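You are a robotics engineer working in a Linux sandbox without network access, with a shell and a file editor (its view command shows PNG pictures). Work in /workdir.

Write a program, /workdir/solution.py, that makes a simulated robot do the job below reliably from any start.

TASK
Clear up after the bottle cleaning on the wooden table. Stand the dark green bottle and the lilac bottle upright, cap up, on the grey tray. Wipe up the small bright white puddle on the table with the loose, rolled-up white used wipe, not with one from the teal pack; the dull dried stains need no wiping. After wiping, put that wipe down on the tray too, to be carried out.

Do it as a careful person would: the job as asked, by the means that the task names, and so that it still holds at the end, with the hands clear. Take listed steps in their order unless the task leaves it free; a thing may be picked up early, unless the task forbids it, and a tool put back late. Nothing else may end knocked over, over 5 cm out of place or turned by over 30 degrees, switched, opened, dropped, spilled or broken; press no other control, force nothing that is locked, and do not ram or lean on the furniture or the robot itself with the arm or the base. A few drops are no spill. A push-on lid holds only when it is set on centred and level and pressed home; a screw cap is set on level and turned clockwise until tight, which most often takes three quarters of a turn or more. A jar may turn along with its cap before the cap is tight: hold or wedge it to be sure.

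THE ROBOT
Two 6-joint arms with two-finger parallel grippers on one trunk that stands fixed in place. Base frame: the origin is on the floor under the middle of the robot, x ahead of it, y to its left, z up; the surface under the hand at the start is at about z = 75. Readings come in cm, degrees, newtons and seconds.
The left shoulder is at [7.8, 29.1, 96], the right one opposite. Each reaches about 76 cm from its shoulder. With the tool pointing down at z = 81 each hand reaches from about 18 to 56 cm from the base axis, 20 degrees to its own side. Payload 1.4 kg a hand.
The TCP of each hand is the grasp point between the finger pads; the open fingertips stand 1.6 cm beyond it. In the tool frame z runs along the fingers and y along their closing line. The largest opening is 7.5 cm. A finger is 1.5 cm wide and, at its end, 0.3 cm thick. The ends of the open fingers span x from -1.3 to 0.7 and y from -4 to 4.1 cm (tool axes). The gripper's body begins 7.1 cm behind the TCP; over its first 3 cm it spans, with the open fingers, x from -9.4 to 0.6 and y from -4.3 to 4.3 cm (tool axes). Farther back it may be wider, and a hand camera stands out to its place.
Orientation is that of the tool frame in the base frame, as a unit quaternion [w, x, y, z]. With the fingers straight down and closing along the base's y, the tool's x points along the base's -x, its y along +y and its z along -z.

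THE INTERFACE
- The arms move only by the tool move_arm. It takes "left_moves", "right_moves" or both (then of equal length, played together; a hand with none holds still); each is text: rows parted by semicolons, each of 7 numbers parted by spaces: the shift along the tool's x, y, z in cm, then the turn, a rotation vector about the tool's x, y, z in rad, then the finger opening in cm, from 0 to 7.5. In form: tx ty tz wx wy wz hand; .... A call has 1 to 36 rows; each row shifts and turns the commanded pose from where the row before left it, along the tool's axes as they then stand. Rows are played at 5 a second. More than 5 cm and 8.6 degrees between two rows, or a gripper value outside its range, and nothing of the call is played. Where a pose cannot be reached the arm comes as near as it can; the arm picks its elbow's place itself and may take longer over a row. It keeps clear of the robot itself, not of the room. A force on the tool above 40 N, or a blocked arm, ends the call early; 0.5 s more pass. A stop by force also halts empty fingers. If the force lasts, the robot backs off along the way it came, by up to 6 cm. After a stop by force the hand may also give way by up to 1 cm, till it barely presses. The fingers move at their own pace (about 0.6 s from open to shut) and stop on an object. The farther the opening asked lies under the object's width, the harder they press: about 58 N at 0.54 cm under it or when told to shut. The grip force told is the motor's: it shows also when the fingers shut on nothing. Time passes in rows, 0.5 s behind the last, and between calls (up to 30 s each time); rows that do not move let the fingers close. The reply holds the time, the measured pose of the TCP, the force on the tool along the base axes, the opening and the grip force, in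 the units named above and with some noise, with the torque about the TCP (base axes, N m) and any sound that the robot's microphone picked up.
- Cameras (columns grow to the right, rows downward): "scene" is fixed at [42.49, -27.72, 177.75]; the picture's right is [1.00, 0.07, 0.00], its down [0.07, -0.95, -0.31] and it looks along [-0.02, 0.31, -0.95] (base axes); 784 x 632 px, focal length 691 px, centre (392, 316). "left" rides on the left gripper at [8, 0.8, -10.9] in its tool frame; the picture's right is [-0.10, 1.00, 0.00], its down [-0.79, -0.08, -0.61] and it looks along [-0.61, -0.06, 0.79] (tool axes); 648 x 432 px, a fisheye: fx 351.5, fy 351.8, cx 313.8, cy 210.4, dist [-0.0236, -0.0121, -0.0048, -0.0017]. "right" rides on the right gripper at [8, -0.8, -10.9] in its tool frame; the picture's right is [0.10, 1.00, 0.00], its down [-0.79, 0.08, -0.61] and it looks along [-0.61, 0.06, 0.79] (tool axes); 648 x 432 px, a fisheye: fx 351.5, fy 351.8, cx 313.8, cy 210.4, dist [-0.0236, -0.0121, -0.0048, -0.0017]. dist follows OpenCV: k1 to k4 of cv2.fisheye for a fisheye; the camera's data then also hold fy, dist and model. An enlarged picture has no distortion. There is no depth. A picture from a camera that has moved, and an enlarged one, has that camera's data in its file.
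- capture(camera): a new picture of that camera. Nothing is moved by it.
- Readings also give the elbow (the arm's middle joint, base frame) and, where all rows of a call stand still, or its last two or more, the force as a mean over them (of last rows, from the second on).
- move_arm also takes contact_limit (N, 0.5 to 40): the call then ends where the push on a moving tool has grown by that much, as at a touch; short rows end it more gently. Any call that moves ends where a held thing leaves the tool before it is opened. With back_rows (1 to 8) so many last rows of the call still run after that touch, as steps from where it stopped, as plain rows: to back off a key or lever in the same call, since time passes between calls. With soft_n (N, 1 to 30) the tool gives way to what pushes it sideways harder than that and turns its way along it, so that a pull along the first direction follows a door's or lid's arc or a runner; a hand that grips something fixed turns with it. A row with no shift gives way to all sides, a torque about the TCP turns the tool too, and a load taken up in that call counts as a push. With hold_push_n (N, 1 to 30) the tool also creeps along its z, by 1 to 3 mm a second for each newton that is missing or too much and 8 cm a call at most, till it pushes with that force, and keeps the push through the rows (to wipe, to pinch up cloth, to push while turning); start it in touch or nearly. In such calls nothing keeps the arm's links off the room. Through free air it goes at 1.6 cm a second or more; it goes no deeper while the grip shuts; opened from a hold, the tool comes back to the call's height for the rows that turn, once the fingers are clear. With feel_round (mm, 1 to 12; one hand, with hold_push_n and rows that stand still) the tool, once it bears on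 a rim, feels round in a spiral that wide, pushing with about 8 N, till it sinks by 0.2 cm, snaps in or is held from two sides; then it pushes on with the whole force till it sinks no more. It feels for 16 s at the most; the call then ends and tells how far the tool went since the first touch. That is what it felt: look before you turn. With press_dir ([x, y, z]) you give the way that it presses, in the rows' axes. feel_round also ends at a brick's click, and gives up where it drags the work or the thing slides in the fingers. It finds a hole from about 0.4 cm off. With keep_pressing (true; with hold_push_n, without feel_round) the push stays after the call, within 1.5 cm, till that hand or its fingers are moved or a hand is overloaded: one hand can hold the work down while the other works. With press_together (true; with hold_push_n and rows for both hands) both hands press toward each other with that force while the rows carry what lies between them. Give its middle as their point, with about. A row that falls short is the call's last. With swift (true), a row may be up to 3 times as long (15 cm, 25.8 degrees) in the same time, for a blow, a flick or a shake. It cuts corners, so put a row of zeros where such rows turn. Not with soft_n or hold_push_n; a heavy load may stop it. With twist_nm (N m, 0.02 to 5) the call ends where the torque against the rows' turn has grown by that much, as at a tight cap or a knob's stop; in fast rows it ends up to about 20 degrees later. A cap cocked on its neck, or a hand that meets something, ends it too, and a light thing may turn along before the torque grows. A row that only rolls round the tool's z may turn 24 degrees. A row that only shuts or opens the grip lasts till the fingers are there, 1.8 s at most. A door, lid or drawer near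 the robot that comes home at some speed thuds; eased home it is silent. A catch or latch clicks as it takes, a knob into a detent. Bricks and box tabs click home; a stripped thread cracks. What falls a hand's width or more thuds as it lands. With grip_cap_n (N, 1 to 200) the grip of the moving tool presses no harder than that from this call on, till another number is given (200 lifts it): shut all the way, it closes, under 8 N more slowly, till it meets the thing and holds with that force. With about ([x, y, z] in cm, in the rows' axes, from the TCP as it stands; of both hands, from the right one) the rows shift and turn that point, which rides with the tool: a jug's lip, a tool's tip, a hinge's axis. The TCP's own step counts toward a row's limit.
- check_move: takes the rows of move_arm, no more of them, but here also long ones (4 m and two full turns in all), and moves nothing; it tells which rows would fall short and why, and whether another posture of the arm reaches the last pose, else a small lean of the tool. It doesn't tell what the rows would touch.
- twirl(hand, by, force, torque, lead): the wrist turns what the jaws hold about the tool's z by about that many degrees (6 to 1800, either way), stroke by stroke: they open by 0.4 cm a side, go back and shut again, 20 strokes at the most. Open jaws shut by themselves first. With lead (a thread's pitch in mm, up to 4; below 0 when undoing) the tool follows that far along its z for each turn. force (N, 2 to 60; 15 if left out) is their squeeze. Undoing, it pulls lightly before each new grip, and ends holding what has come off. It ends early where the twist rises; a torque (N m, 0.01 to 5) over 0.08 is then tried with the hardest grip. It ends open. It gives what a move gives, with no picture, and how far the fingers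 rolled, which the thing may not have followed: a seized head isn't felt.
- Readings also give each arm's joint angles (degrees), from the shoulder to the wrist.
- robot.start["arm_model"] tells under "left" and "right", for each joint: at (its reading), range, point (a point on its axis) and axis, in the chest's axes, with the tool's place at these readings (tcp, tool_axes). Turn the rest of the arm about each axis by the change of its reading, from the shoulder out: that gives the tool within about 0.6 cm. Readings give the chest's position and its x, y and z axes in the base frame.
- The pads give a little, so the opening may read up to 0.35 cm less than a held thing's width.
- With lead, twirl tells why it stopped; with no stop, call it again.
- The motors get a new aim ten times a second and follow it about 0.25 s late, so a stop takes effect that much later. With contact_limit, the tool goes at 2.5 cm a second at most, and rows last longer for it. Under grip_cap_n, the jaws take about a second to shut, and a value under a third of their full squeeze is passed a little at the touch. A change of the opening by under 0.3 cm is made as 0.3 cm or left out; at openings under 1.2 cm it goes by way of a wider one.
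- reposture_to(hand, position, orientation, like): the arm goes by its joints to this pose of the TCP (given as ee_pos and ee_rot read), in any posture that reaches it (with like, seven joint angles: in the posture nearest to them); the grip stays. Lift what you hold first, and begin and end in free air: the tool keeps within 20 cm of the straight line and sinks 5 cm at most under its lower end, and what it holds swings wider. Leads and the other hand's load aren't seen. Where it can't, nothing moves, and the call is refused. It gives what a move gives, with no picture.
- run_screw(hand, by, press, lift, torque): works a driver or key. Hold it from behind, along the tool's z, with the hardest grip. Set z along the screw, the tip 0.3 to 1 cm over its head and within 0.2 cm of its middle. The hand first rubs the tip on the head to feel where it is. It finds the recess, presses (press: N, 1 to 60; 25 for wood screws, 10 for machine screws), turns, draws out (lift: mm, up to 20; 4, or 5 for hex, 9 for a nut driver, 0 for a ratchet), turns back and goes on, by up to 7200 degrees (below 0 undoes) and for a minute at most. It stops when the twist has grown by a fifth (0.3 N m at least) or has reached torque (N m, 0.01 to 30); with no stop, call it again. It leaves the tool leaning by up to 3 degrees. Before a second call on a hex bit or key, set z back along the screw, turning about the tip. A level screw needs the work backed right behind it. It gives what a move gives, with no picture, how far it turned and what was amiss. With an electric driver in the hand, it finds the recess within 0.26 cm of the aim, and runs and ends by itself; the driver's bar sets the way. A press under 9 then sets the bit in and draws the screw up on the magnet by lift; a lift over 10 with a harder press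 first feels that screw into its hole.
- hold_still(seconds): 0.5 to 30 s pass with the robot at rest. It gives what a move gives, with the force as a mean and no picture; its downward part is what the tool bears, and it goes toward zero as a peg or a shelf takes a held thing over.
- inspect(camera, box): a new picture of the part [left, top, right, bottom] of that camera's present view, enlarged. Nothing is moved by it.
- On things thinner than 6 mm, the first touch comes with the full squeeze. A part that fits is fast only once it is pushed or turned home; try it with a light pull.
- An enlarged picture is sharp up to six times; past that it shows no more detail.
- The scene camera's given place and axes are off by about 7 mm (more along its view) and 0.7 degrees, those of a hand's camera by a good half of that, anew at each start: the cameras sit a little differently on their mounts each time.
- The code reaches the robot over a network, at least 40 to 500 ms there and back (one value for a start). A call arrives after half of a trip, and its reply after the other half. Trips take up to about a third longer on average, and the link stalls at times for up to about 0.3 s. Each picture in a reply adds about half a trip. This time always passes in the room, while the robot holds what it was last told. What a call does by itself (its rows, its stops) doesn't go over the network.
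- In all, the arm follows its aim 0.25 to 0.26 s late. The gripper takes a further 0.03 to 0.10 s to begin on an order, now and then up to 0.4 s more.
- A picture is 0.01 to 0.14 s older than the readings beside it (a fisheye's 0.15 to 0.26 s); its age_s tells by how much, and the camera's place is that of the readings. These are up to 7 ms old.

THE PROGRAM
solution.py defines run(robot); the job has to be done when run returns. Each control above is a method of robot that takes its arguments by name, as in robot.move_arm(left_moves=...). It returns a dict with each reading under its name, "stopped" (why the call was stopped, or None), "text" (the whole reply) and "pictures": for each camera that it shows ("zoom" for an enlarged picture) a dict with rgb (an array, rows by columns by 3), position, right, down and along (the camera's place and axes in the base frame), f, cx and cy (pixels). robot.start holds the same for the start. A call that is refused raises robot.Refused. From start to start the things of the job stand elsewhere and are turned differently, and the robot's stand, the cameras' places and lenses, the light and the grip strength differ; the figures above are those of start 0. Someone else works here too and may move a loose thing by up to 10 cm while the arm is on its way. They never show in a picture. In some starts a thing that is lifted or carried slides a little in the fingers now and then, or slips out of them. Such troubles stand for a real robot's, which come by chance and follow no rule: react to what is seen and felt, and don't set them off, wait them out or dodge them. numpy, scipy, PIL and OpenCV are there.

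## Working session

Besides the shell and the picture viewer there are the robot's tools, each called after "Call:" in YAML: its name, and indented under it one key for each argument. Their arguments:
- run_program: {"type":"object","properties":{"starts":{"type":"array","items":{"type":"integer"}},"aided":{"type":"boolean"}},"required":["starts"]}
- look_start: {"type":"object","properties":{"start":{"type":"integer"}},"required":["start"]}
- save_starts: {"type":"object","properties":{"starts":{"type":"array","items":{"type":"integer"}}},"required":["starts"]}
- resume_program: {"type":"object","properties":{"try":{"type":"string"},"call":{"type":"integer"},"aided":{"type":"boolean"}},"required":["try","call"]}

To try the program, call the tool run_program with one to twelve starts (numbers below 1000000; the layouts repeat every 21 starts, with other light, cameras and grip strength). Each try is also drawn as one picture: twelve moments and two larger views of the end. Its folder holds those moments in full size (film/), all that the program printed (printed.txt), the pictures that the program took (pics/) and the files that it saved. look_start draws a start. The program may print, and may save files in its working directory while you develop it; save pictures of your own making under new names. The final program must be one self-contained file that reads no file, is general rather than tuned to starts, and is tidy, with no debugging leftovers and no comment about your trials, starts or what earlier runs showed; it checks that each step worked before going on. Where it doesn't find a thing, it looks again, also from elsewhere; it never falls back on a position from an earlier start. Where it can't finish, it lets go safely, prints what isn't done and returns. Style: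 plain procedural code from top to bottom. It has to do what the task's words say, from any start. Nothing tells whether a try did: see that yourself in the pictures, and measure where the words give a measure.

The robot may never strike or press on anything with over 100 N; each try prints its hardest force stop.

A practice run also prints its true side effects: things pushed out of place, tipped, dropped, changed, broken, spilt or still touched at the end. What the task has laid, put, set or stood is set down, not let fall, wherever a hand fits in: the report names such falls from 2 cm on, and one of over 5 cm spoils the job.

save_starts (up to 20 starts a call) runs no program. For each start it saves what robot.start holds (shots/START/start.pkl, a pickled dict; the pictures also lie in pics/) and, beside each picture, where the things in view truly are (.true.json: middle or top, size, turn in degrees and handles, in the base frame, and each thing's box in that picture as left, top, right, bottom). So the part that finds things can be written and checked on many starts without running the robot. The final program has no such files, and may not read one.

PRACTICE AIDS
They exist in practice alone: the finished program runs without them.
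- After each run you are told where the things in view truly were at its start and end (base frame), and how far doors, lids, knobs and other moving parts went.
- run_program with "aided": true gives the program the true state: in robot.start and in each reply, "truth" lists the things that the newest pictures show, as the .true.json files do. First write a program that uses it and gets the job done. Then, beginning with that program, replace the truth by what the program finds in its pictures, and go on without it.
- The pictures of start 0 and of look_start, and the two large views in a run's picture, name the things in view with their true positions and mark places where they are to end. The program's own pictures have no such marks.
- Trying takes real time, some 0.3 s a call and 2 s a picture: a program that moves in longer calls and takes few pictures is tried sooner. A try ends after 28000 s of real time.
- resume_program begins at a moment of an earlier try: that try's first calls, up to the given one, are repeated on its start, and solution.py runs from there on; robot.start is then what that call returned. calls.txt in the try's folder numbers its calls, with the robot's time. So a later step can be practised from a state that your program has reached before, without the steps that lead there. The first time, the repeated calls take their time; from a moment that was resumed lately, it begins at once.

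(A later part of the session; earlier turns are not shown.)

View /workdir/dev/t.png

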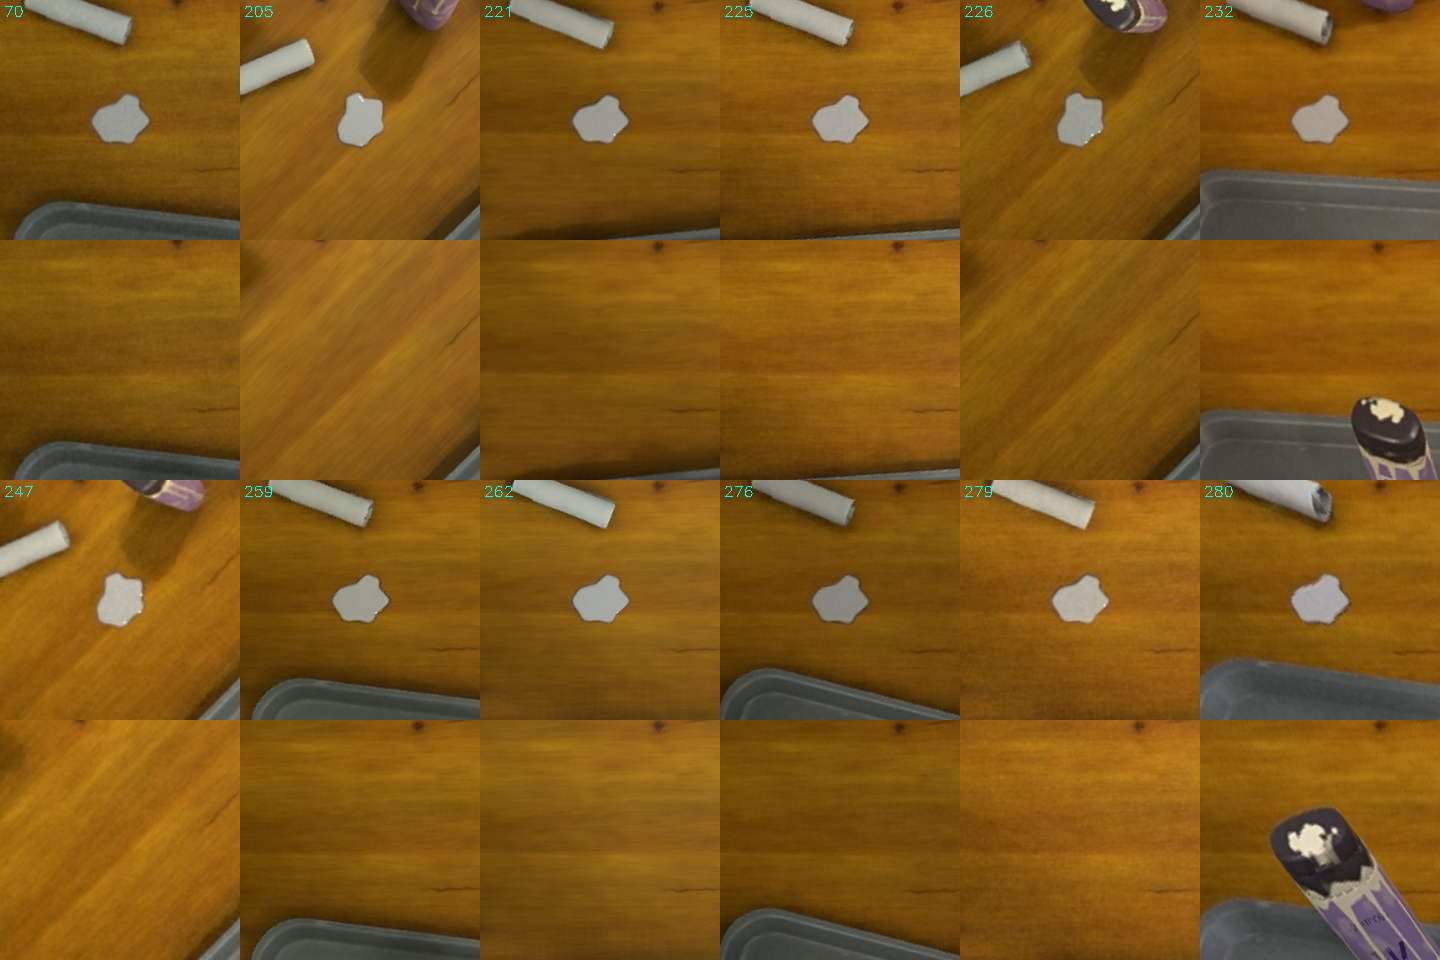

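```bash
cd /workdir && cat dev/build.sh && dev/build.sh && wc -l solution.py && awk 'length>120 {print FILENAME": "FNR": "length}' solution.py && diff -r src dev/src_v033 | head; sed -n 1,420p solution.py
```

```text
#!/bin/bash
cd /workdir; cat src/[1-9]_*.py "$@" > solution.py
1795 solution.py
"""Clear up after the bottle cleaning.

Both bottles are stood on the tray, the puddle is wiped up with the used wipe,
and the wipe is laid on the tray.

All places are in the frame in which the scene camera sees the table. An arm is
calibrated against that frame by matching the wood grain in the pictures of its
hand camera. Lengths are in cm, angles in degrees, poses are 4 x 4 matrices.
"""
import itertools

import cv2
import numpy as np
from scipy.optimize import least_squares, minimize
from scipy.spatial import cKDTree
from scipy.spatial.transform import Rotation

# The robot
SIDE = {"left": 1.0, "right": -1.0}
UPPER_ARM, FOREARM, FOREARM_BEND, WRIST_LINK = 26.4, 25.22, 13.74, 7.39
WRIST_IN_TOOL = np.array([-4.42, 0.0, -16.63])
JOINT_LOW = np.array([-60.0, -45.0, 33.0, -85.0, 15.0, -114.0])
JOINT_HIGH = np.array([100.0, 110.0, 160.0, 86.0, 165.0, 114.0])
JOINT_RESERVE = np.array([10.0, 6.0, 6.0, 1.8, 8.0, 3.5])
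STAND_CORNER = np.array([16.5, 45.0, 88.0])
FINGERTIPS = np.array([[0.6, -3.9, 1.6], [0.6, 3.9, 1.6]])
OPEN, WIPE_OPENING = 7.5, 5.0
APPROACH, CARRY, TIP_LIFT = 11.0, 7.0, 0.7
WIPE_GRIP, WIPING_PUSH, TOUCH = 30.0, 3.0, 25.0
NO_LOAD = np.zeros((0, 4))
PARKED = np.array([-35.0, -10.0, 100.0, 85.0, 90.0, 0.0])
HOME = np.array([10.0, 5.0, 90.0, 80.0, 90.0, 0.0])
LOOKOUTS = np.array([
    [0, 10, 85, 85, 90, 0], [15, 20, 75, 85, 90, -75], [20, 20, 75, 85, 90, 80],
    [25, 40, 50, 75, 112, 20], [10, 38, 55, 65, 90, 0], [0, 25, 70, 80, 72, 0],
    [35, 15, 80, 85, 90, 60], [55, 25, 70, 80, 90, 0], [-10, 25, 70, 85, 90, 40],
], float)

# The things. A profile lists height, half thickness and half width.
TABLE = 75.0
WOOD_REDNESS, ROLL_WIDTH = 0.415, 3.6
TRAY_HALF = np.array([21.5, 16.0])
TRAY_FLOOR, TRAY_RIM = TABLE + 0.4, TABLE + 2.2
BOTTLES = {
    "green": {
        "profile": np.array([[0, 1.7, 2.55], [0.5, 1.9, 2.88], [9.3, 2.0, 3.02], [10.5, 1.85, 2.8],
                             [13.7, 1.3, 1.85], [16.3, 1.1, 1.5], [16.65, 1.05, 1.35]]),
        "cap": 13.9, "holds": (7.5, 9.0)},
    "lilac": {
        "profile": np.array([[0, 1.55, 2.75], [0.5, 1.85, 3.12], [6.0, 1.85, 3.12], [12.0, 1.8, 3.0],
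                             [14.85, 1.75, 2.82], [15.5, 1.55, 2.65]]),
        "cap": 12.5, "holds": (8.0, 10.0, 11.0)},
}
LACKS = {"green": "the green bottle does not stand on the tray", "lilac": "the lilac bottle does not stand on the tray",
         "puddle": "the puddle is not wiped up", "wipe": "the wipe does not lie on the tray"}
SEARCH_PLACES = np.array([[40, 28, 80], [52, 35, 80], [32, 15, 77], [55, 12, 80], [35, -10, 80], [48, -12, 80]], float)
TRIES = 6
# Gap to other things and leans from a lying bottle's axis that a grasp may have, from best to worst.
GRASP_DEMANDS = [(3.0, (57, 63, 70)), (1.5, (57, 63, 70, 78)), (1.5, (-75, -65, 85)), (0.3, (-75, -65, 63, 70, 78))]
STANDING_LEANS = (-45, -30, -15, 0, 15, 25, 35, 45, 55, 65)
SHIFTING_LEANS = (-108, -90, -72, -57, 57, 72, 90, 108, 122)
MIDDLE = np.array([0.0, 0.0, 8.0])
X, Y, Z = np.eye(3)


class Trouble(Exception):
    """A step did not work out."""


# ---------------------------------------------------------------- geometry

def turn(vector):
    """Rotation matrix of a rotation vector in degrees."""
    return cv2.Rodrigues(np.radians(np.asarray(vector, float)))[0]


def turn_of(matrix):
    """Rotation vector in degrees of a rotation matrix or a pose."""
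    return Rotation.from_matrix(matrix[:3, :3]).as_rotvec(degrees=True)


def pose(position=(0, 0, 0), rotation=np.eye(3)):
    matrix = np.eye(4)
    matrix[:3, :3], matrix[:3, 3] = rotation, position
    return matrix


def invert(matrix):
    return pose(-matrix[:3, 3] @ matrix[:3, :3], matrix[:3, :3].T)


def apply(matrix, points):
    return np.asarray(points, float) @ matrix[:3, :3].T + matrix[:3, 3]


def shifted(matrix, by):
    return pose(matrix[:3, 3] + by, matrix[:3, :3])


def nudged(matrix, step):
    """The pose shifted by step[:3] and turned on the spot by step[3:]."""
    return pose(matrix[:3, 3] + step[:3], turn(step[3:]) @ matrix[:3, :3])


def difference(start, end):
    """The step that nudges one pose into the other."""
    return np.concatenate([end[:3, 3] - start[:3, 3], turn_of(end[:3, :3] @ start[:3, :3].T)])


def heading(vector):
    return np.degrees(np.arctan2(vector[1], vector[0]))


def angle_between(a, b):
    return np.degrees(np.arccos(np.clip(a @ b, -1, 1)))


# -------------------------------------------------------------- kinematics

def shoulder(hand):
    return np.array([6.0, 30.0 * SIDE[hand], 96.0])


def forward(hand, q):
    """Nominal tool pose, and the places of elbow, wrist, hand joint and its motor."""
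    side = SIDE[hand]
    plane = turn(-side * q[0] * Z)
    pitches = np.radians([q[1], q[1] + q[2] - FOREARM_BEND])
    links = np.outer(np.sin(pitches), plane[:, 0]) + np.outer(np.cos(pitches), Z)
    elbow = shoulder(hand) + 2.0 * plane[:, 0] + UPPER_ARM * links[0]
    wrist = elbow + FOREARM * links[1]
    pitched = plane @ turn((q[1] + q[2] + q[3]) * Y)
    joint = wrist + WRIST_LINK * pitched[:, 2]
    axes = pitched @ turn(-side * (q[4] - 90) * X) @ turn(-side * q[5] * Z)
    return (pose(joint - axes @ WRIST_IN_TOOL, axes),
            np.array([elbow, wrist, joint, joint - 4.0 * pitched[:, 0]]))


def backward(hand, tool):
    """Nominal joint angles of a tool pose; if it is too far off, the arm points at it."""
    side = SIDE[hand]
    joint = apply(tool, WRIST_IN_TOOL) - shoulder(hand)
    swing = heading(joint)
    axes = turn(-swing * Z) @ tool[:3, :3]
    pitch = np.arctan2(axes[0, 2], axes[2, 2]) % (2 * np.pi)
    out = np.hypot(joint[0], joint[1]) - 2.0 - WRIST_LINK * np.sin(pitch)
    up = joint[2] - WRIST_LINK * np.cos(pitch)
    cosine = np.clip((out ** 2 + up ** 2 - UPPER_ARM ** 2 - FOREARM ** 2) / (2 * UPPER_ARM * FOREARM), -1, 0.994)
    bend = np.arccos(cosine)
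    q2 = np.degrees(np.arctan2(out, up) - np.arctan2(FOREARM * np.sin(bend), UPPER_ARM + FOREARM * cosine))
    q3 = np.degrees(bend) + FOREARM_BEND
    q5 = 90 + side * np.degrees(np.arcsin(np.clip(axes[1, 2], -1, 1)))
    q6 = -side * np.degrees(np.arctan2(axes[1, 0], axes[1, 1]))
    return np.array([-side * swing, q2, q3, np.degrees(pitch) - q2 - q3, q5, q6])


def read_joints(reading, hand):
    return np.delete(np.array(reading[hand + "_joint angles"], float), 2)


def new_arm(start, hand):
    """The model of an arm, as yet uncalibrated."""
    mount = invert(forward(hand, read_joints(start, hand))[0]) @ given_pose(start["pictures"][hand])
    return {"hand": hand, "base": pose(), "offsets": np.zeros(6), "mount": mount, "lens": mount,
            "tool_from_lens": invert(mount), "sightings": [], "tried": [], "grip": OPEN, "load": NO_LOAD}


def lens_pose(arm, q):
    return arm["base"] @ forward(arm["hand"], q + arm["offsets"])[0] @ arm["lens"]


def tool_pose(arm, q):
    return lens_pose(arm, q) @ arm["tool_from_lens"]


def solve_joints(arm, tool):
    nominal = invert(arm["base"]) @ tool @ invert(arm["lens"] @ arm["tool_from_lens"])
    return backward(arm["hand"], nominal) - arm["offsets"]


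def joints_for(arm, tool):
    """Joint readings that truly bring the tool to a pose, or None if that is not comfortably in reach."""
    q = solve_joints(arm, tool)
    return q if np.all((q > JOINT_LOW) & (q < JOINT_HIGH)) else None


def joints_near(arm, tool):
    """Joint readings for a pose with the joints' reserve used up, or None if they miss it by much."""
    q = np.clip(solve_joints(arm, tool), JOINT_LOW - JOINT_RESERVE, JOINT_HIGH + JOINT_RESERVE)
    miss = difference(tool_pose(arm, q), tool)
    return q if np.linalg.norm(miss[:3]) < 1.2 and np.linalg.norm(miss[3:]) < 8 else None


def hand_spheres(opening):
    """Spheres (x, y, z, radius) in the tool's frame that cover the hand; the first four are the fingertips."""
    finger = np.array([[0.4, 0.2, 1.4, 0.2], [-1.1, 0.2, 1.4, 0.2],
                       [0.1, 0.5, -0.5, 0.55], [-2.4, 0.5, -0.5, 0.55],
                       [-0.3, 0.9, -2.6, 0.9], [-2.0, 0.9, -2.6, 0.9], [-3.7, 0.9, -2.8, 0.9],
                       [-1.0, 2.0, -5.3, 1.7], [-3.6, 2.0, -5.3, 1.7], [-6.0, 2.0, -5.6, 1.7],
                       [-8.2, 2.6, -6.6, 1.4]]) + [0, opening / 2, 0, 0]
    fingers = np.stack([finger, finger * [1, -1, 1, 1]], 1).reshape(-1, 4)
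    palm = [[x, y, -8.0, 2.2] for x in (-1.4, -4.4, -7.4) for y in (-3.0, 0.0, 3.0)]
    rest = [[-4.4, 0, -12.0, 3.8], [8.7, 0, -11.8, 2.4], [5.0, 0, -11.5, 1.2], [2.0, 0, -11.5, 1.2]]
    return np.vstack([fingers, palm, rest])


def arm_spheres(arm, q, opening, load=NO_LOAD):
    """Spheres (x, y, z, radius) that cover the hand, its load and the arm."""
    hand = np.vstack([hand_spheres(opening), load])
    elbow, wrist, joint, motor = apply(arm["base"], forward(arm["hand"], q + arm["offsets"])[1])
    links = np.vstack([joint, motor, np.linspace(wrist, elbow, 6), np.linspace(elbow, shoulder(arm["hand"]), 5)[1:-1]])
    return np.vstack([np.column_stack([apply(tool_pose(arm, q), hand[:, :3]), hand[:, 3]]),
                      np.column_stack([links, np.full(len(links), 4.6)])])


# ----------------------------------------------------------------- cameras

def given_pose(picture):
    axes = np.array([picture["right"], picture["down"], picture["along"]]).T
    return pose(picture["position"], Rotation.from_matrix(axes).as_matrix())


def fisheye_gain(picture, angle):
    return 1 + sum(k * angle ** (2 * n + 2) for n, k in enumerate(picture["dist"]))


def project(picture, points):
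    """Pixels at which a picture shows points."""
    seen = apply(invert(picture["pose"]), points)
    if "dist" in picture:
        off = np.hypot(seen[..., 0], seen[..., 1]) + 1e-9
        angle = np.minimum(np.arctan2(off, seen[..., 2]), 1.3)
        scale = angle * fisheye_gain(picture, angle) / off
    else:
        scale = 1 / np.maximum(seen[..., 2], 1e-3)
    return seen[..., :2] * scale[..., None] * picture["f"] + [picture["cx"], picture["cy"]]


def on_plane(picture, pixels, height):
    """Points at a given height that a picture shows at these pixels."""
    flat = (np.asarray(pixels, float) - [picture["cx"], picture["cy"]]) / picture["f"]
    if "dist" in picture:
        off = np.linalg.norm(flat, axis=-1, keepdims=True) + 1e-9
        angle = off
        for _ in range(8):
            angle = off / fisheye_gain(picture, angle)
        flat = flat * np.tan(angle) / off
    rays = np.concatenate([flat, np.ones_like(flat[..., :1])], -1) @ picture["pose"][:3, :3].T
    eye = picture["pose"][:3, 3]
    return eye + rays * (height - eye[2]) / np.minimum(rays[..., 2:], -1e-3)


def sample(picture, layer, points, smooth=True):
    """Values of a layer of the picture at a 2-d array of points; zero outside the picture."""
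    pixels = project(picture, points).astype(np.float32)
    return cv2.remap(layer, pixels[..., 0], pixels[..., 1],
                     cv2.INTER_LINEAR if smooth else cv2.INTER_NEAREST)


def silhouette(picture, points):
    """Mask of the convex outline of points in a picture."""
    pixels = np.clip(project(picture, points), -3000, 3000)
    mask = np.zeros(picture["rgb"].shape[:2], np.uint8)
    return cv2.fillConvexPoly(mask, cv2.convexHull((pixels * 16).astype(np.int32)), 1, shift=4)


def hand_picture(picture, arm, q, opening):
    """A hand camera's picture with its pose, and a mask of what the gripper leaves clear."""
    picture = dict(picture, pose=lens_pose(arm, q))
    edges = [(1.7, -1.4, 0.4), (-2.5, -4.6, 1.9), (-4.8, -7.2, 3.4), (-6.0, -9.5, 4.5)]
    parts = [[(x, side * (opening / 2 + y), z) for z, back, thick in edges for x in (0.7, back) for y in (-0.1, thick)]
             for side in (-1, 1)]
    parts.append([(x, y, z) for x in (0.7, -9.5) for y in range(-8, 9, 2) for z in (-5.7, -10.0)])
    hidden = np.max([silhouette(picture, apply(tool_pose(arm, q), part)) for part in parts], 0)
    return dict(picture, clear=1 - cv2.dilate(hidden, np.ones((7, 7), np.uint8)))


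def hide(picture, spheres):
    """The picture with what these spheres cover taken out of its clear part."""
    clear = picture["clear"].copy()
    depths = apply(invert(picture["pose"]), spheres[:, :3])[:, 2]
    for (u, v), radius, depth in zip(project(picture, spheres[:, :3]), spheres[:, 3], depths):
        if depth > 5:
            cv2.circle(clear, (int(u), int(v)), int((1.15 * radius + 0.7) * picture["f"] / depth), 0, -1)
    return dict(picture, clear=clear)


def scene_picture(picture, spheres):
    """A scene camera's picture with its pose, and a mask of what the arms leave clear."""
    return hide(dict(picture, pose=given_pose(picture), clear=np.ones(picture["rgb"].shape[:2], np.uint8)), spheres)


def colours(rgb):
    """Brightness and tints of a picture, and masks of the colours that matter on this table."""
    red, green, blue = np.moveaxis(cv2.GaussianBlur(rgb.astype(np.float32), (0, 0), 0.8), -1, 0)
    redness, blueness = np.log((red + 8) / (green + 8)), np.log((blue + 8) / (green + 8))
    bright = np.maximum(red, green)
    lilac = (redness > 0.13) & (redness < 0.5) & (blueness > -0.06) & (redness + blueness > 0.17)
    neutral = (redness > -0.13) & (redness < 0.2) & (blueness < 0.09) & (blueness > -0.27)
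    return {
        "bright": bright, "redness": redness, "blueness": blueness, "lilac": lilac,
        "green": (redness < -0.06) & (blueness < -0.17) & (redness + blueness < -0.36),
        "wood": (redness > 0.17) & (blueness < -0.62) & (redness - blueness > 1.05) & (bright > 22),
        "grey": neutral & ~lilac & (bright > 58),
    }


def cast_gains(picture):
    """Gains for red, green and blue that take out a camera's colour cast, judged by the tint of the wood."""
    masks = colours(picture["rgb"])
    cast = np.median(masks["redness"][masks["wood"]]) - WOOD_REDNESS if masks["wood"].mean() > 0.05 else 0.0
    return np.exp([-cast, 0.0, cast / 2])


def balanced(picture, gains):
    return dict(picture, rgb=np.clip(picture["rgb"] * gains + 0.5, 0, 255).astype(np.uint8))


# ------------------------------------------------------------- calibration

CELL = 0.2
GRID = np.stack([*np.meshgrid(np.arange(10, 100, CELL), np.arange(-60, 70, CELL))], -1)
GRID = np.concatenate([GRID, np.full_like(GRID[..., :1], TABLE)], -1)


def grain(picture):
    """The wood grain of a picture laid flat on the table grid, and where it is seen."""
    wood = cv2.erode(colours(picture["rgb"])["wood"].astype(np.uint8), np.ones((5, 5), np.uint8))
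    seen = sample(picture, wood, GRID, smooth=False).astype(np.float32)
    sight = GRID - picture["pose"][:3, 3]
    sight /= np.linalg.norm(sight, axis=-1, keepdims=True)
    seen *= (sight @ picture["pose"][:3, 2] > 0.55) & (sight[..., 2] < -0.3)
    shade = np.log(picture["rgb"][..., :2].astype(np.float32).sum(-1) + 10)
    shade = sample(picture, cv2.GaussianBlur(shade, (0, 0), 0.7), GRID)

    def blur(layer, sigma):
        return cv2.GaussianBlur(layer * seen, (0, 0), sigma) / (cv2.GaussianBlur(seen, (0, 0), sigma) + 1e-6)

    detail = blur(shade, 0.9) - blur(shade, 3.5)
    return (detail / np.sqrt(blur(detail ** 2, 6) + 0.004 ** 2) * seen).astype(np.float32), seen


def match_patches(reference, picture, reach, half=18):
    """Table places of grain patches, their shifts to the reference, and how firm each shift is."""
    detail, seen = grain(picture)
    edge = half + reach
    matches = []
    for i, j in itertools.product(*(range(edge, size - edge, 14) for size in detail.shape)):
        patch = np.s_[i - half:i + half, j - half:j + half]
        if seen[patch].mean() < 0.5 or reference[1][patch].mean() < 0.4:
            continue
        area = reference[0][i - edge:i + edge, j - edge:j + edge]
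        energy = np.maximum(cv2.matchTemplate(area ** 2, seen[patch], cv2.TM_CCORR), 0) + 20
        score = cv2.matchTemplate(area, detail[patch], cv2.TM_CCORR)
        score /= np.sqrt(energy * (detail[patch] ** 2).sum() + 1e-6)
        v, u = np.unravel_index(score.argmax(), score.shape)
        if score[v, u] < 0.35 or not (0 < u < 2 * reach and 0 < v < 2 * reach):
            continue
        near = score[v - 1:v + 2, u - 1:u + 2].astype(float)
        skew = (near[0, 2] + near[2, 0] - near[0, 0] - near[2, 2]) / 4
        curve = np.array([[2 * near[1, 1] - near[1, 0] - near[1, 2], skew],
                          [skew, 2 * near[1, 1] - near[0, 1] - near[2, 1]]])
        if np.linalg.det(curve) < 1e-6:
            continue
        slope = [(near[1, 2] - near[1, 0]) / 2, (near[2, 1] - near[0, 1]) / 2]
        shift = np.array([u, v]) - reach + np.clip(np.linalg.solve(curve, slope), -1, 1)
        firmness = np.linalg.cholesky(curve / np.trace(curve) + 0.05 * np.eye(2)).T
        matches.append((GRID[patch][seen[patch] > 0].mean(0), shift * CELL, firmness))
    return [np.array(column) for column in zip(*matches)] if len(matches) >= 30 else None


def register(reference, picture):
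    """True pose of a hand camera and its covariance, or None if too little grain matches."""
    step = np.zeros(6)
    prior = np.diag(np.array([1.5, 1.5, 1.0, 4.0, 4.0, 4.0]) ** -2)
    chance = np.random.default_rng(0)

    def moved(by):
        return dict(picture, pose=nudged(picture["pose"], by))

    def solve(weights):
        normal = np.einsum("n,nia,nib->ab", weights, slopes, slopes) / 0.15 ** 2 + prior
        pull = np.einsum("n,nia,ni->a", weights, slopes, shifts) / 0.15 ** 2 - prior @ step
        return np.linalg.solve(normal, pull), normal

    def agreement(change):
        return np.exp(-((slopes @ change - shifts) ** 2).sum(1) / tolerance ** 2)

    for reach, tolerance in ((26, 0.5), (8, 0.3), (4, 0.2)):
        matches = match_patches(reference, moved(step), reach)
        if matches is None:
            return None
        places, shifts, firmness = matches
        pixels = project(moved(step), places)
        slopes = firmness @ np.stack([(on_plane(moved(step + 0.01 * axis), pixels, TABLE) - places)[:, :2] / 0.01
                                      for axis in np.eye(6)], -1)
        shifts = np.einsum("nij,nj->ni", firmness, shifts)
        guesses = [solve(1.0 * (chance.permutation(len(places)) < 4))[0] for _ in range(150)]
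        change = max([np.zeros(6)] + guesses, key=lambda guess: agreement(guess).sum())
        for _ in range(6):
            change, normal = solve(agreement(change))
        support = agreement(change).sum()
        step = step + change
    if support < max(55, 0.65 * len(places)):
        return None
    return nudged(picture["pose"], step), np.linalg.inv(normal)


def fit_arm(arm):
    """Fit the arm's base, joint offsets and camera mount to all its registered pictures."""
    middle = pose([45, 0, TABLE])
    spread = np.array([1.5, 1.5, 0.7, 0.5, 0.5, 0.7, 1, 1, 1, 4, 4, 4, 2, 2, 2, 3, 3, 3])
    noise = np.diag(np.array([0.1, 0.1, 0.1, 0.15, 0.15, 0.15]) ** 2)
    whiteners = [np.linalg.inv(np.linalg.cholesky(4 * covariance + noise))
                 for _, _, covariance in arm["sightings"]]

    def misfit(x):
        arm["base"] = nudged(middle, x[:6]) @ invert(middle)
        arm["lens"] = nudged(pose(), x[6:12]) @ arm["mount"]
        arm["offsets"] = x[12:]
```

```bash
cd /workdir && sed -n 420,900p solution.py
```

```text
        arm["offsets"] = x[12:]
        errors = [whitener @ difference(lens_pose(arm, q), lens)
                  for (q, lens, _), whitener in zip(arm["sightings"], whiteners)]
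        return np.concatenate(errors + [x / spread])

    misfit(least_squares(misfit, np.zeros(18), loss="soft_l1", f_scale=2.0).x)


def fit_fingers(arm, pictures):
    """Find where the open fingertips, the dark shapes that stay put in all pictures, sit before the lens."""
    lightest = np.max([picture["rgb"][..., 0] for picture in pictures], 0)
    view = dict(pictures[0], pose=arm["mount"])
    tips = []
    for u, v in np.round(project(view, FINGERTIPS)).astype(int):
        window = lightest[v - 32:v + 45, u - 35:u + 35]
        dark = window < (np.percentile(window, 4) + np.percentile(window, 70)) / 2
        _, labels, stats, _ = cv2.connectedComponentsWithStats(dark.astype(np.uint8))
        if len(stats) < 2:
            return
        rows, columns = np.nonzero(labels == 1 + stats[1:, cv2.CC_STAT_AREA].argmax())
        tips.append([u - 35 + columns[rows < rows.min() + 3].mean(), v - 32 + rows.min()])

    def misfit(shift):
        seen = project(dict(view, pose=shifted(arm["mount"], shift)), FINGERTIPS)
        return np.concatenate([(seen - tips).ravel(), shift / 0.3])

    found = least_squares(misfit, np.zeros(3))
    if found.cost < 25:
        arm["tool_from_lens"] = invert(shifted(arm["mount"], found.x))


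# -------------------------------------------------------------- perception

def oval(half_x, half_y, power, count):
    angles = np.linspace(0, 2 * np.pi, count, endpoint=False)
    circle = np.stack([np.cos(angles), np.sin(angles)], -1)
    return np.sign(circle) * np.abs(circle) ** (2 / power) * [half_x, half_y]


def bottle_points(name, heights=None, count=24):
    """Surface points in the bottle's frame: z runs from foot to cap, y along the width."""
    profile = BOTTLES[name]["profile"]
    rings = []
    for height in profile[:, 0] if heights is None else heights:
        halves = [np.interp(height, profile[:, 0], profile[:, column]) for column in (1, 2)]
        rings.append(np.column_stack([oval(*halves, 2.65, count), np.full(count, height)]))
    return np.vstack(rings)


def bottle_cloud(name, rings=12):
    return bottle_points(name, np.linspace(0, BOTTLES[name]["profile"][-1, 0], rings))


def tray_outline(inset, height):
    """Points round the tray in its own frame, this far in from its edge."""
    directions = oval(1, 1, 2, 40)
    return np.column_stack([np.sign(directions.round(6)) * (TRAY_HALF - 5.0) + (5.0 - inset) * directions,
                            np.full(40, height)])


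def depth_in_tray(tray, points):
    """How far points lie inside the tray's outer edge; below zero outside it."""
    beyond = np.abs(apply(invert(tray), points)[..., :2]) - (TRAY_HALF - 5.0)
    return 5.0 - np.linalg.norm(np.maximum(beyond, 0), axis=-1) - np.minimum(beyond.max(-1), 0)


def ground(tray, points):
    """Height of the table or the tray under points."""
    return np.interp(depth_in_tray(tray, points), [-0.3, 0.0, 1.2, 3.0], [TABLE, TRAY_RIM, TRAY_RIM, TRAY_FLOOR])


def disc(size):
    return cv2.getStructuringElement(cv2.MORPH_ELLIPSE, (size, size))


def covered(layer, mask):
    return cv2.mean(layer, mask)[0] * cv2.countNonZero(mask)


def climb(score, steps):
    """The offset from zero that maximises a score, sought in steps of about this size."""
    best = np.zeros(len(steps))
    for scale in (1.0, 0.4):
        simplex = best + np.vstack([np.zeros(len(steps)), np.diag(steps) * scale])
        best = minimize(lambda x: -score(x), best, method="Nelder-Mead",
                        options={"initial_simplex": simplex, "xatol": 0.03, "fatol": np.inf}).x
    return best


def blobs(mask):
    """Pixel lists (column, row) of the connected parts of a mask, largest first."""
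    _, labels, stats, _ = cv2.connectedComponentsWithStats(mask.astype(np.uint8))
    order = 1 + np.argsort(-stats[1:, cv2.CC_STAT_AREA])
    return [np.argwhere(labels == label)[:, ::-1] for label in order[:25]]


def tray_layer(picture):
    """One where a picture has the tray's grey, minus two where it shows wood."""
    masks = colours(picture["rgb"])
    grey = masks["grey"] & (masks["bright"] < 1.15 * np.median(masks["bright"][masks["wood"]]))
    return (grey.astype(np.float32) - 2 * masks["wood"]) * picture["clear"]


def tray_fill(picture, layer, tray):
    """Grey inside the rim of a tray at this pose, less the grey just outside it, in shares of the tray's area."""
    rim = apply(tray, tray_outline(0.0, TRAY_RIM))
    inside = silhouette(picture, rim)
    outside = cv2.subtract(silhouette(picture, apply(tray, tray_outline(-2.0, TRAY_RIM))), inside)
    area = cv2.contourArea(project(picture, rim).astype(np.float32))
    return (covered(layer, inside) - 0.5 * covered(layer, outside)) / area


def refit_tray(picture, layer, guess):
    def moved(x):
        return nudged(guess, [x[0], x[1], 0, 0, 0, x[2]])

    return moved(climb(lambda x: tray_fill(picture, layer, moved(x)) - 2e-5 * x @ x, [3.0, 3.0, 8.0]))


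def find_tray(picture):
    """Pose of the tray on the floor plane, or None."""
    layer = tray_layer(picture)
    flat = sample(picture, np.uint8(layer > 0), shifted_grid(TRAY_FLOOR), smooth=False)
    flat = cv2.morphologyEx(flat * (GRID[..., 0] > STAND_CORNER[0]), cv2.MORPH_OPEN, np.ones((21, 21), np.uint8))
    for cells in blobs(flat)[:3]:
        middle = GRID[cells[:, 1], cells[:, 0], :2].mean(0)
        if len(cells) * CELL ** 2 > 250 and abs(middle[1]) < 45:
            guesses = [pose([*middle, 0], turn(yaw * Z)) for yaw in range(0, 180, 10)]
            tray = refit_tray(picture, layer, max(guesses, key=lambda guess: tray_fill(picture, layer, guess)))
            if tray_fill(picture, layer, tray) > 0.5:
                return tray
    return None


def shifted_grid(height):
    return GRID + (height - TABLE) * Z


def pixel_grid(picture):
    rows, columns = picture["rgb"].shape[:2]
    return np.dstack(np.meshgrid(np.arange(columns), np.arange(rows)))


def bare_tray(picture, tray, masks):
    """Mask of the pixels that show the tray itself."""
    over = depth_in_tray(tray, on_plane(picture, pixel_grid(picture), TRAY_RIM - 0.5)) > -0.8
    grey = over & masks["grey"]
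    if grey.sum() < 200:
        return grey
    usual = {key: np.median(masks[key][grey]) for key in ("bright", "redness", "blueness")}
    return (over & (np.abs(masks["redness"] - usual["redness"]) < 0.09)
            & (np.abs(masks["blueness"] - usual["blueness"] + 0.04) < 0.14)
            & (masks["bright"] > 0.45 * usual["bright"]) & (masks["bright"] < 1.45 * usual["bright"]))


def close_up(picture, middle, name, tray, size=300):
    """An undistorted view of the place of a bottle, with layers that tell what looks like it."""
    eye = picture["pose"][:3, 3]
    distance = np.linalg.norm(middle - eye)
    along = (middle - eye) / distance
    right = np.cross(picture["pose"][:3, 1], along)
    right /= np.linalg.norm(right)
    view = {"pose": pose(eye, np.array([right, np.cross(along, right), along]).T),
            "f": size * max(distance, 14.0) / 30.0, "cx": size / 2, "cy": size / 2,
            "rgb": np.zeros((size, size, 3), np.uint8)}
    rays = apply(view["pose"], np.dstack([(pixel_grid(view) - size / 2) / view["f"], np.ones((size, size))]))
    view["rgb"] = sample(picture, picture["rgb"], rays)
    view["clear"] = sample(picture, picture["clear"], rays, smooth=False)
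    masks = colours(view["rgb"])
    before_table = np.linalg.norm(on_plane(view, pixel_grid(view), TABLE)[..., :2] - [50, 0], axis=-1) < 70
    view["paint"] = (masks[name] * view["clear"]).astype(np.float32)
    bare = cv2.morphologyEx(np.uint8(masks["wood"] | bare_tray(view, tray, masks)), cv2.MORPH_OPEN, disc(7))
    like = np.select([masks[name], bare > 0, ~before_table], [1.0, -1.0, 0.0], 0.7)
    view["like"] = (like * view["clear"]).astype(np.float32)
    view["weight"] = (1.0 if "dist" in picture else 0.5) * (distance / view["f"]) ** 2
    return view


def likeness(views, shapes, bottle):
    """How well a bottle at this pose explains the views, in cm2 of matching outline."""
    whole, cap = (apply(bottle, shape) for shape in shapes)
    score = 0.0
    for view in views:
        inside = silhouette(view, whole)
        score += view["weight"] * (covered(view["like"], inside) + 0.5 * covered(view["paint"], inside)
                                   - 1.2 * covered(view["paint"], silhouette(view, cap)))
    return score


def bottle_shapes(name):
    """Points of the whole bottle and of its cap."""
    top = BOTTLES[name]["profile"][-1, 0]
    return bottle_points(name), bottle_points(name, [BOTTLES[name]["cap"] + 0.5, top])


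def resting(name, tray, standing, x, y, yaw):
    """Pose of a bottle that stands or lies with its middle over (x, y)."""
    if standing:
        return pose([x, y, min(ground(tray, [x, y, 0]), TRAY_FLOOR)], turn(yaw * Z))
    profile = BOTTLES[name]["profile"]
    along = np.linspace(-7.5, 7.5, 16)
    floor = ground(tray, np.array([x, y, 0]) + np.outer(along, turn(yaw * Z)[:, 0]))
    needed = floor + np.interp(along + MIDDLE[2], profile[:, 0], profile[:, 1])
    slopes = np.linspace(-0.25, 0.25, 21)
    heights = (needed - np.outer(slopes, along)).max(1)
    best = (heights + 0.01 * np.abs(slopes)).argmin()
    axes = turn(yaw * Z) @ turn((90 - np.degrees(np.arctan(slopes[best]))) * Y)
    return pose(np.array([x, y, heights[best]]) - axes @ MIDDLE, axes)


def is_standing(bottle):
    return bottle[2, 2] > 0.7


def is_on_tray(world, name):
    bottle = world["bottles"].get(name)
    return bottle is not None and is_standing(bottle) and depth_in_tray(world["tray"], bottle[:3, 3]) > 4.5


def refit_bottle(views, name, tray, bottle):
    """The resting pose near this one that explains the views best."""
    shapes, standing = bottle_shapes(name), is_standing(bottle)
    place = np.array([*apply(bottle, MIDDLE)[:2], heading(bottle[:, 0 if standing else 2])])
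    step = climb(lambda x: likeness(views, shapes, resting(name, tray, standing, *(place + x))), [0.8, 0.8, 15.0])
    return resting(name, tray, standing, *(place + step))


def is_filled(view, name, bottle, gaps=0.18):
    """Whether something fills the outline of a bottle at this pose and stands out there from the table or the tray."""
    outline = silhouette(view, apply(bottle, bottle_points(name)))
    inside, round_it = cv2.erode(outline, disc(7)), cv2.dilate(outline, disc(25)) - cv2.dilate(outline, disc(9))
    judged, bare = np.uint8(view["like"] != 0), np.uint8(view["like"] < 0)
    return (covered(judged, inside) > 0.25 * cv2.countNonZero(inside)
            and covered(bare, inside) < gaps * covered(judged, inside)
            and covered(bare, round_it) > 0.25 * covered(judged, round_it))


def is_gone(view, name, bottle):
    """Whether a view shows the bare table or tray where a bottle is meant to be."""
    inside = cv2.erode(silhouette(view, apply(bottle, bottle_points(name))), disc(7))
    return covered(np.uint8(view["like"] < 0), inside) > 0.4 * cv2.countNonZero(inside)


def is_painted(view, name, bottle):
    """Whether the outline of a bottle at this pose holds most of what has the bottle's colour."""
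    inside = silhouette(view, apply(bottle, bottle_points(name)))
    return covered(view["paint"], inside) > max(0.04 * covered(view["clear"], inside), 0.7 * view["paint"].sum())


def fit_bottle(views, name, tray, seeds):
    """The likeliest believable pose of a bottle whose colour is at one of the seeds, the lowest first.

    None if there is no such pose, or if a single view leaves it open whether the bottle stands or lies.
    """
    def score(bottle):
        return likeness(views, shapes, bottle)

    shapes = bottle_shapes(name)
    standing = [resting(name, tray, True, x + dx, y + dy, yaw) for x, y, _ in seeds
                for yaw in range(0, 180, 45) for dx, dy in itertools.product((-2, 0, 2), repeat=2)]
    lying = [resting(name, tray, False, *apply(pose(seeds[0], turn(yaw * Z)), [dx, dy, 0])[:2], yaw)
             for yaw in range(0, 360, 20) for dx in (-6, -3, 0, 3, 6) for dy in (-1, 1)]
    fits = [refit_bottle(views, name, tray, guess)
            for guesses in (standing, lying) for guess in sorted(guesses, key=score)[-3:]]
    end_for_end = max(fits[3:], key=score) @ pose(2 * MIDDLE, turn(180 * X))
    fits.append(refit_bottle(views, name, tray, end_for_end))
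    fits = [fit for fit in fits if is_filled(views[0], name, fit) and is_painted(views[0], name, fit)
            and not any(is_gone(view, name, fit) for view in views)]
    best = max(fits, key=score, default=None)
    in_doubt = any(is_standing(fit) != is_standing(best) and score(fit) > 0.7 * score(best) for fit in fits)
    return None if in_doubt and len(views) == 1 else best


def find_bottle(pictures, name, tray):
    """Pose of a resting bottle that the first picture shows and the others agree with, or None."""
    paint = colours(pictures[0]["rgb"])[name] * pictures[0]["clear"]
    paint = cv2.morphologyEx(paint, cv2.MORPH_OPEN, np.ones((2, 2), np.uint8))
    spots = [pixels[paint[pixels[:, 1], pixels[:, 0]] > 0] for pixels in blobs(cv2.dilate(paint, disc(13)))]
    for pixels in sorted(spots, key=len, reverse=True)[:6]:
        seeds = [on_plane(pictures[0], pixels.mean(0), TABLE + height) for height in (3.0, 7.0, 11.0)]
        if len(pixels) >= 40 and seeds[1][0] > STAND_CORNER[0] and np.linalg.norm(seeds[1][:2]) < 95:
            bottle = fit_bottle([close_up(picture, seeds[1], name, tray) for picture in pictures], name, tray, seeds)
            if bottle is not None:
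                return bottle
    return None


def follow_bottle(picture, name, tray, bottle):
    """Pose of a bottle seen before: found by its colour, or else by its outline if it stood; or None."""
    found = find_bottle([picture], name, tray)
    if found is not None or not is_standing(bottle):
        return found
    view = close_up(picture, apply(bottle, MIDDLE), name, tray)
    found = refit_bottle([view], name, tray, bottle)
    if is_filled(view, name, found, 0.3) and np.linalg.norm(found[:2, 3] - bottle[:2, 3]) < 2.5:
        return pose(found[:3, 3], turn(heading(bottle[:, 0]) * Z))
    return None


def markings(picture):
    """The fine light and dark pattern of a picture."""
    shade = np.log(picture["rgb"].astype(np.float32).sum(-1) + 30)
    return np.tanh(6 * (cv2.GaussianBlur(shade, (0, 0), 2.0) - cv2.GaussianBlur(shade, (0, 0), 7.0)))


def skin(name):
    """Points of a bottle's side in rows and columns, and the outward direction at each."""
    heights = np.arange(0.4, BOTTLES[name]["profile"][-1, 0] - 0.3, 0.2)
    points = bottle_points(name, heights, 96).reshape(len(heights), 96, 3)
    normals = np.cross(np.roll(points, -1, 1) - np.roll(points, 1, 1), Z)
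    return points, normals / np.linalg.norm(normals, axis=-1, keepdims=True)


def unwrap(picture, pattern, surface, bottle):
    """A picture's pattern on the side of a bottle at this pose, and where the side is in sight."""
    points = apply(bottle, surface[0])
    sight = picture["pose"][:3, 3] - points
    facing = (sight * (surface[1] @ bottle[:3, :3].T)).sum(-1) > 0.45 * np.linalg.norm(sight, axis=-1)
    return sample(picture, pattern, points), facing * sample(picture, picture["clear"], points, smooth=False)


def fit_held(pictures, name, tray, tool, grasp, label):
    """The tool's pose in the frame of the bottle that it holds, which may have slid or tilted between the pads.

    The hand camera's picture, which comes first, is matched with the label as it was unwrapped at the grasp.
    """
    shapes, surface, pattern = bottle_shapes(name), skin(name), markings(pictures[0])
    views = [close_up(picture, apply(tool @ invert(grasp), MIDDLE), name, tray) for picture in pictures]

    def slid(x):
        return pose(x[:3], turn(x[3] * Y)) @ invert(grasp)

    def score(x):
        seen, in_sight = unwrap(pictures[0], pattern, surface, tool @ slid(x))
        both = (in_sight * label[1]) > 0
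        now, then = seen[both], label[0][both]
        match = now @ then / np.sqrt((now @ now + 20) * (then @ then + 20))
        outline = likeness(views, shapes, tool @ slid(x))
        return 40 * match + 0.5 * outline - np.sum((x / [3.5, 0.5, 3.5, 20.0]) ** 2)

    axis = grasp[2, :3]
    guesses = [np.array([*(turn(tilt * Y) @ axis * slide), tilt])
               for slide in np.arange(-6, 2.1, 0.4) for tilt in range(-24, 25, 8)]
    fits = [guess + climb(lambda x: score(guess + x), [0.4, 0.1, 0.4, 4.0])
            for guess in [np.zeros(4)] + sorted(guesses, key=score)[-2:]]
    return invert(slid(max(fits, key=score)))


def outlines(picture, bottles):
    """Mask of the bottles in a picture, with a margin."""
    mask = np.zeros(picture["clear"].shape, np.uint8)
    for name, bottle in bottles.items():
        mask |= silhouette(picture, apply(bottle, (bottle_points(name) - MIDDLE) * [1.35, 1.2, 1.1] + MIDDLE))
    return mask


def measure(places):
    """Middle, direction and size of a patch of grid places."""
    spreads, axes = np.linalg.eigh(np.cov(places[:, :2].T))
    return {"middle": places.mean(0), "yaw": heading(axes[:, 1]), "places": places[::7],
            "width": np.sqrt(12 * spreads[0]), "length": np.sqrt(12 * spreads[1]), "area": len(places) * CELL ** 2}


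def ring_round(cells):
    """Mask on the table grid of the near surroundings of these cells."""
    hull = cv2.fillConvexPoly(np.zeros(GRID.shape[:2], np.uint8), cv2.convexHull(cells), 1)
    return cv2.dilate(hull, disc(17)) - cv2.dilate(hull, disc(7))


def white_patches(picture, tray, bottles, height):
    """White things that lie free on the wood, each as its outline at the given height."""
    masks, level = colours(picture["rgb"]), shifted_grid(height)
    over_tray = silhouette(picture, apply(tray, np.vstack([tray_outline(-0.8, TRAY_RIM), tray_outline(1.0, TABLE)])))
    visible = picture["clear"] * (1 - outlines(picture, bottles)) * (1 - over_tray)
    seen, white, wood = (sample(picture, visible * np.uint8(mask), level, smooth=False)
                         for mask in (1, masks["grey"], masks["wood"]))
    white = cv2.morphologyEx(white * (GRID[..., 0] > STAND_CORNER[0] - 2), cv2.MORPH_OPEN, np.ones((5, 5), np.uint8))
    patches = []
    for cells in blobs(cv2.morphologyEx(white, cv2.MORPH_CLOSE, np.ones((3, 3), np.uint8))):
        ring = ring_round(cells)
        lies_free = cv2.mean(seen, ring)[0] > 0.65 and covered(wood, ring) > 0.75 * covered(seen, ring)
        if lies_free and len(cells) * CELL ** 2 > 4:
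            patches.append(measure(level[cells[:, 1], cells[:, 0]]))
    return [patch for patch in patches if np.linalg.norm(patch["middle"][:2]) < 75]


def creased_patches(picture, tray, bottles):
    """Things on the tray that stand out by sharp edges and are no shadows; a wet wipe is as grey as the tray."""
    level = shifted_grid(TRAY_FLOOR + 0.8)
    floor = silhouette(picture, apply(tray, tray_outline(3.6, TRAY_FLOOR)))
    seen = sample(picture, picture["clear"] * (1 - outlines(picture, bottles)) * floor, level, smooth=False)
    seen = cv2.erode(seen, disc(5))
    shade = np.log(sample(picture, colours(picture["rgb"])["bright"], level) + 5)
    edges = seen * (cv2.morphologyEx(shade, cv2.MORPH_GRADIENT, np.ones((3, 3), np.uint8)) > 0.16)
    creased = cv2.morphologyEx(cv2.morphologyEx(edges, cv2.MORPH_CLOSE, disc(25)), cv2.MORPH_OPEN, disc(9))
    patches = []
    for cells in blobs(creased):
        at = cells[:, 1], cells[:, 0]
        is_light = np.percentile(shade[at], 75) > cv2.mean(shade, ring_round(cells) * seen)[0] + 0.08
        if is_light and len(cells) * CELL ** 2 > 14:
            patches.append(measure(level[at]))
    return patches


def find_wipe(picture, tray, bottles):
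    """The patch on the table or the tray that is most like the wipe, or None."""
    def is_of_its_size(patch):
        leans_on_tray = depth_in_tray(tray, patch["places"]).max() > -2.6
        return (4 if leans_on_tray else 7) < patch["length"] < 16 and 1.3 < patch["width"] < 10

    patches = [patch for patch in white_patches(picture, tray, bottles, TABLE + 1.2) if is_of_its_size(patch)]
    return min(patches + creased_patches(picture, tray, bottles), default=None,
               key=lambda patch: abs(patch["length"] - 10) + abs(patch["width"] - 2.8))


def find_puddle(picture, tray, bottles):
    """The white patch on the table that is most like a small puddle, or None."""
    patches = [patch for patch in white_patches(picture, tray, bottles, TABLE)
               if 2 < patch["width"] and patch["length"] < 7]
    return max(patches, key=lambda patch: patch["area"], default=None)


def find_smears(picture, tray, bottles, middle):
    """Places round the puddle where the wood looks whitened, or None if the picture doesn't show the spot."""
    offsets = np.arange(-9, 9, CELL)
    area = np.dstack([*np.meshgrid(middle[0] + offsets, middle[1] + offsets), np.full((len(offsets),) * 2, TABLE)])
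    hidden = outlines(picture, bottles) | silhouette(picture, apply(tray, np.vstack(
        [tray_outline(-1.2, TABLE), tray_outline(-1.2, TRAY_RIM)])))
    visible = sample(picture, picture["clear"] * (1 - hidden), area, smooth=False) > 0
    distances = np.linalg.norm(area - middle, axis=-1)
    if visible[distances < 5].mean() < 0.95:
        return None
    rgb = cv2.GaussianBlur(sample(picture, picture["rgb"].astype(np.float32), area), (0, 0), 1.0)
    whiteness = rgb[..., 2] / (rgb[..., 0] + 12)
    smeared = visible & (distances < 8.5) & (whiteness > np.median(whiteness[visible]) + 0.11)
    return area[cv2.morphologyEx(smeared.astype(np.uint8), cv2.MORPH_OPEN, np.ones((2, 2), np.uint8)) > 0]


def find_clutter(picture, tray, bottles, flat_things):
    """Points that fill whatever else stands about, as far as its outline in the picture allows.

    A place hidden behind a known thing counts as taken only if something shows above it against the table.
    """
    masks = colours(picture["rgb"])
    taken = (~(masks["wood"] | bare_tray(picture, tray, masks))).astype(np.uint8)
    taken = cv2.morphologyEx(cv2.morphologyEx(taken, cv2.MORPH_CLOSE, np.ones((3, 3), np.uint8)),
                             cv2.MORPH_OPEN, np.ones((9, 9), np.uint8))
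    table = cv2.fillConvexPoly(np.zeros_like(taken), cv2.convexHull(blobs(masks["wood"])[0]), 1)
    known = outlines(picture, bottles) | (1 - picture["clear"])
    for thing in flat_things:
        known |= cv2.dilate(silhouette(picture, thing["places"]), np.ones((11, 11), np.uint8))
    levels = np.array([shifted_grid(height)[::5, ::5] for height in TABLE + np.arange(0.5, 19, 1.5)])
    taken, strange, table = (np.array([sample(picture, mask, level, smooth=False) for level in levels]) > 0
                             for mask in (taken, 1 - known, table))
    filled = np.logical_and.accumulate(taken)
    telling = filled & strange & (table | strange[0])
    return levels[filled & (telling.sum(0) > 2) & (levels[..., 0] > STAND_CORNER[0] + 3.5)]

# ---------------------------------------------------------------- planning

def interpolate(hand, waypoints, pace):
    """Joint angles along the waypoints, close enough for the tool to go `pace` cm or less a step."""
    fine = [waypoints[0]]
    for start, end in zip(waypoints, waypoints[1:]):
        fine += list(np.linspace(start, end, 2 + int(np.abs(end - start).max() / 3))[1:])
    poses = [forward(hand, q)[0] for q in fine]
    steps = np.array([difference(*pair) for pair in zip(poses, poses[1:])])
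    lengths = np.maximum(np.linalg.norm(steps[:, :3], axis=1) / pace,
                         np.linalg.norm(steps[:, 3:], axis=1) / min(7.0, 3.0 * pace))
    marks = np.concatenate([[0], np.cumsum(lengths + 1e-9)])
    wanted = np.linspace(0, marks[-1], 2 + int(marks[-1]))
    return np.array([np.interp(wanted, marks, column) for column in np.array(fine).T]).T


def straight(arm, start, end):
    """Joint waypoints that take the tool along a straight line, or None if it leaves the arm's reach."""
    step = difference(start, end)
    count = 1 + int(max(np.linalg.norm(step[:3]) / 2, np.linalg.norm(step[3:]) / 5))
    waypoints = [joints_near(arm, nudged(start, step * (n + 1) / count)) for n in range(count)]
    return None if any(q is None for q in waypoints) else waypoints
```

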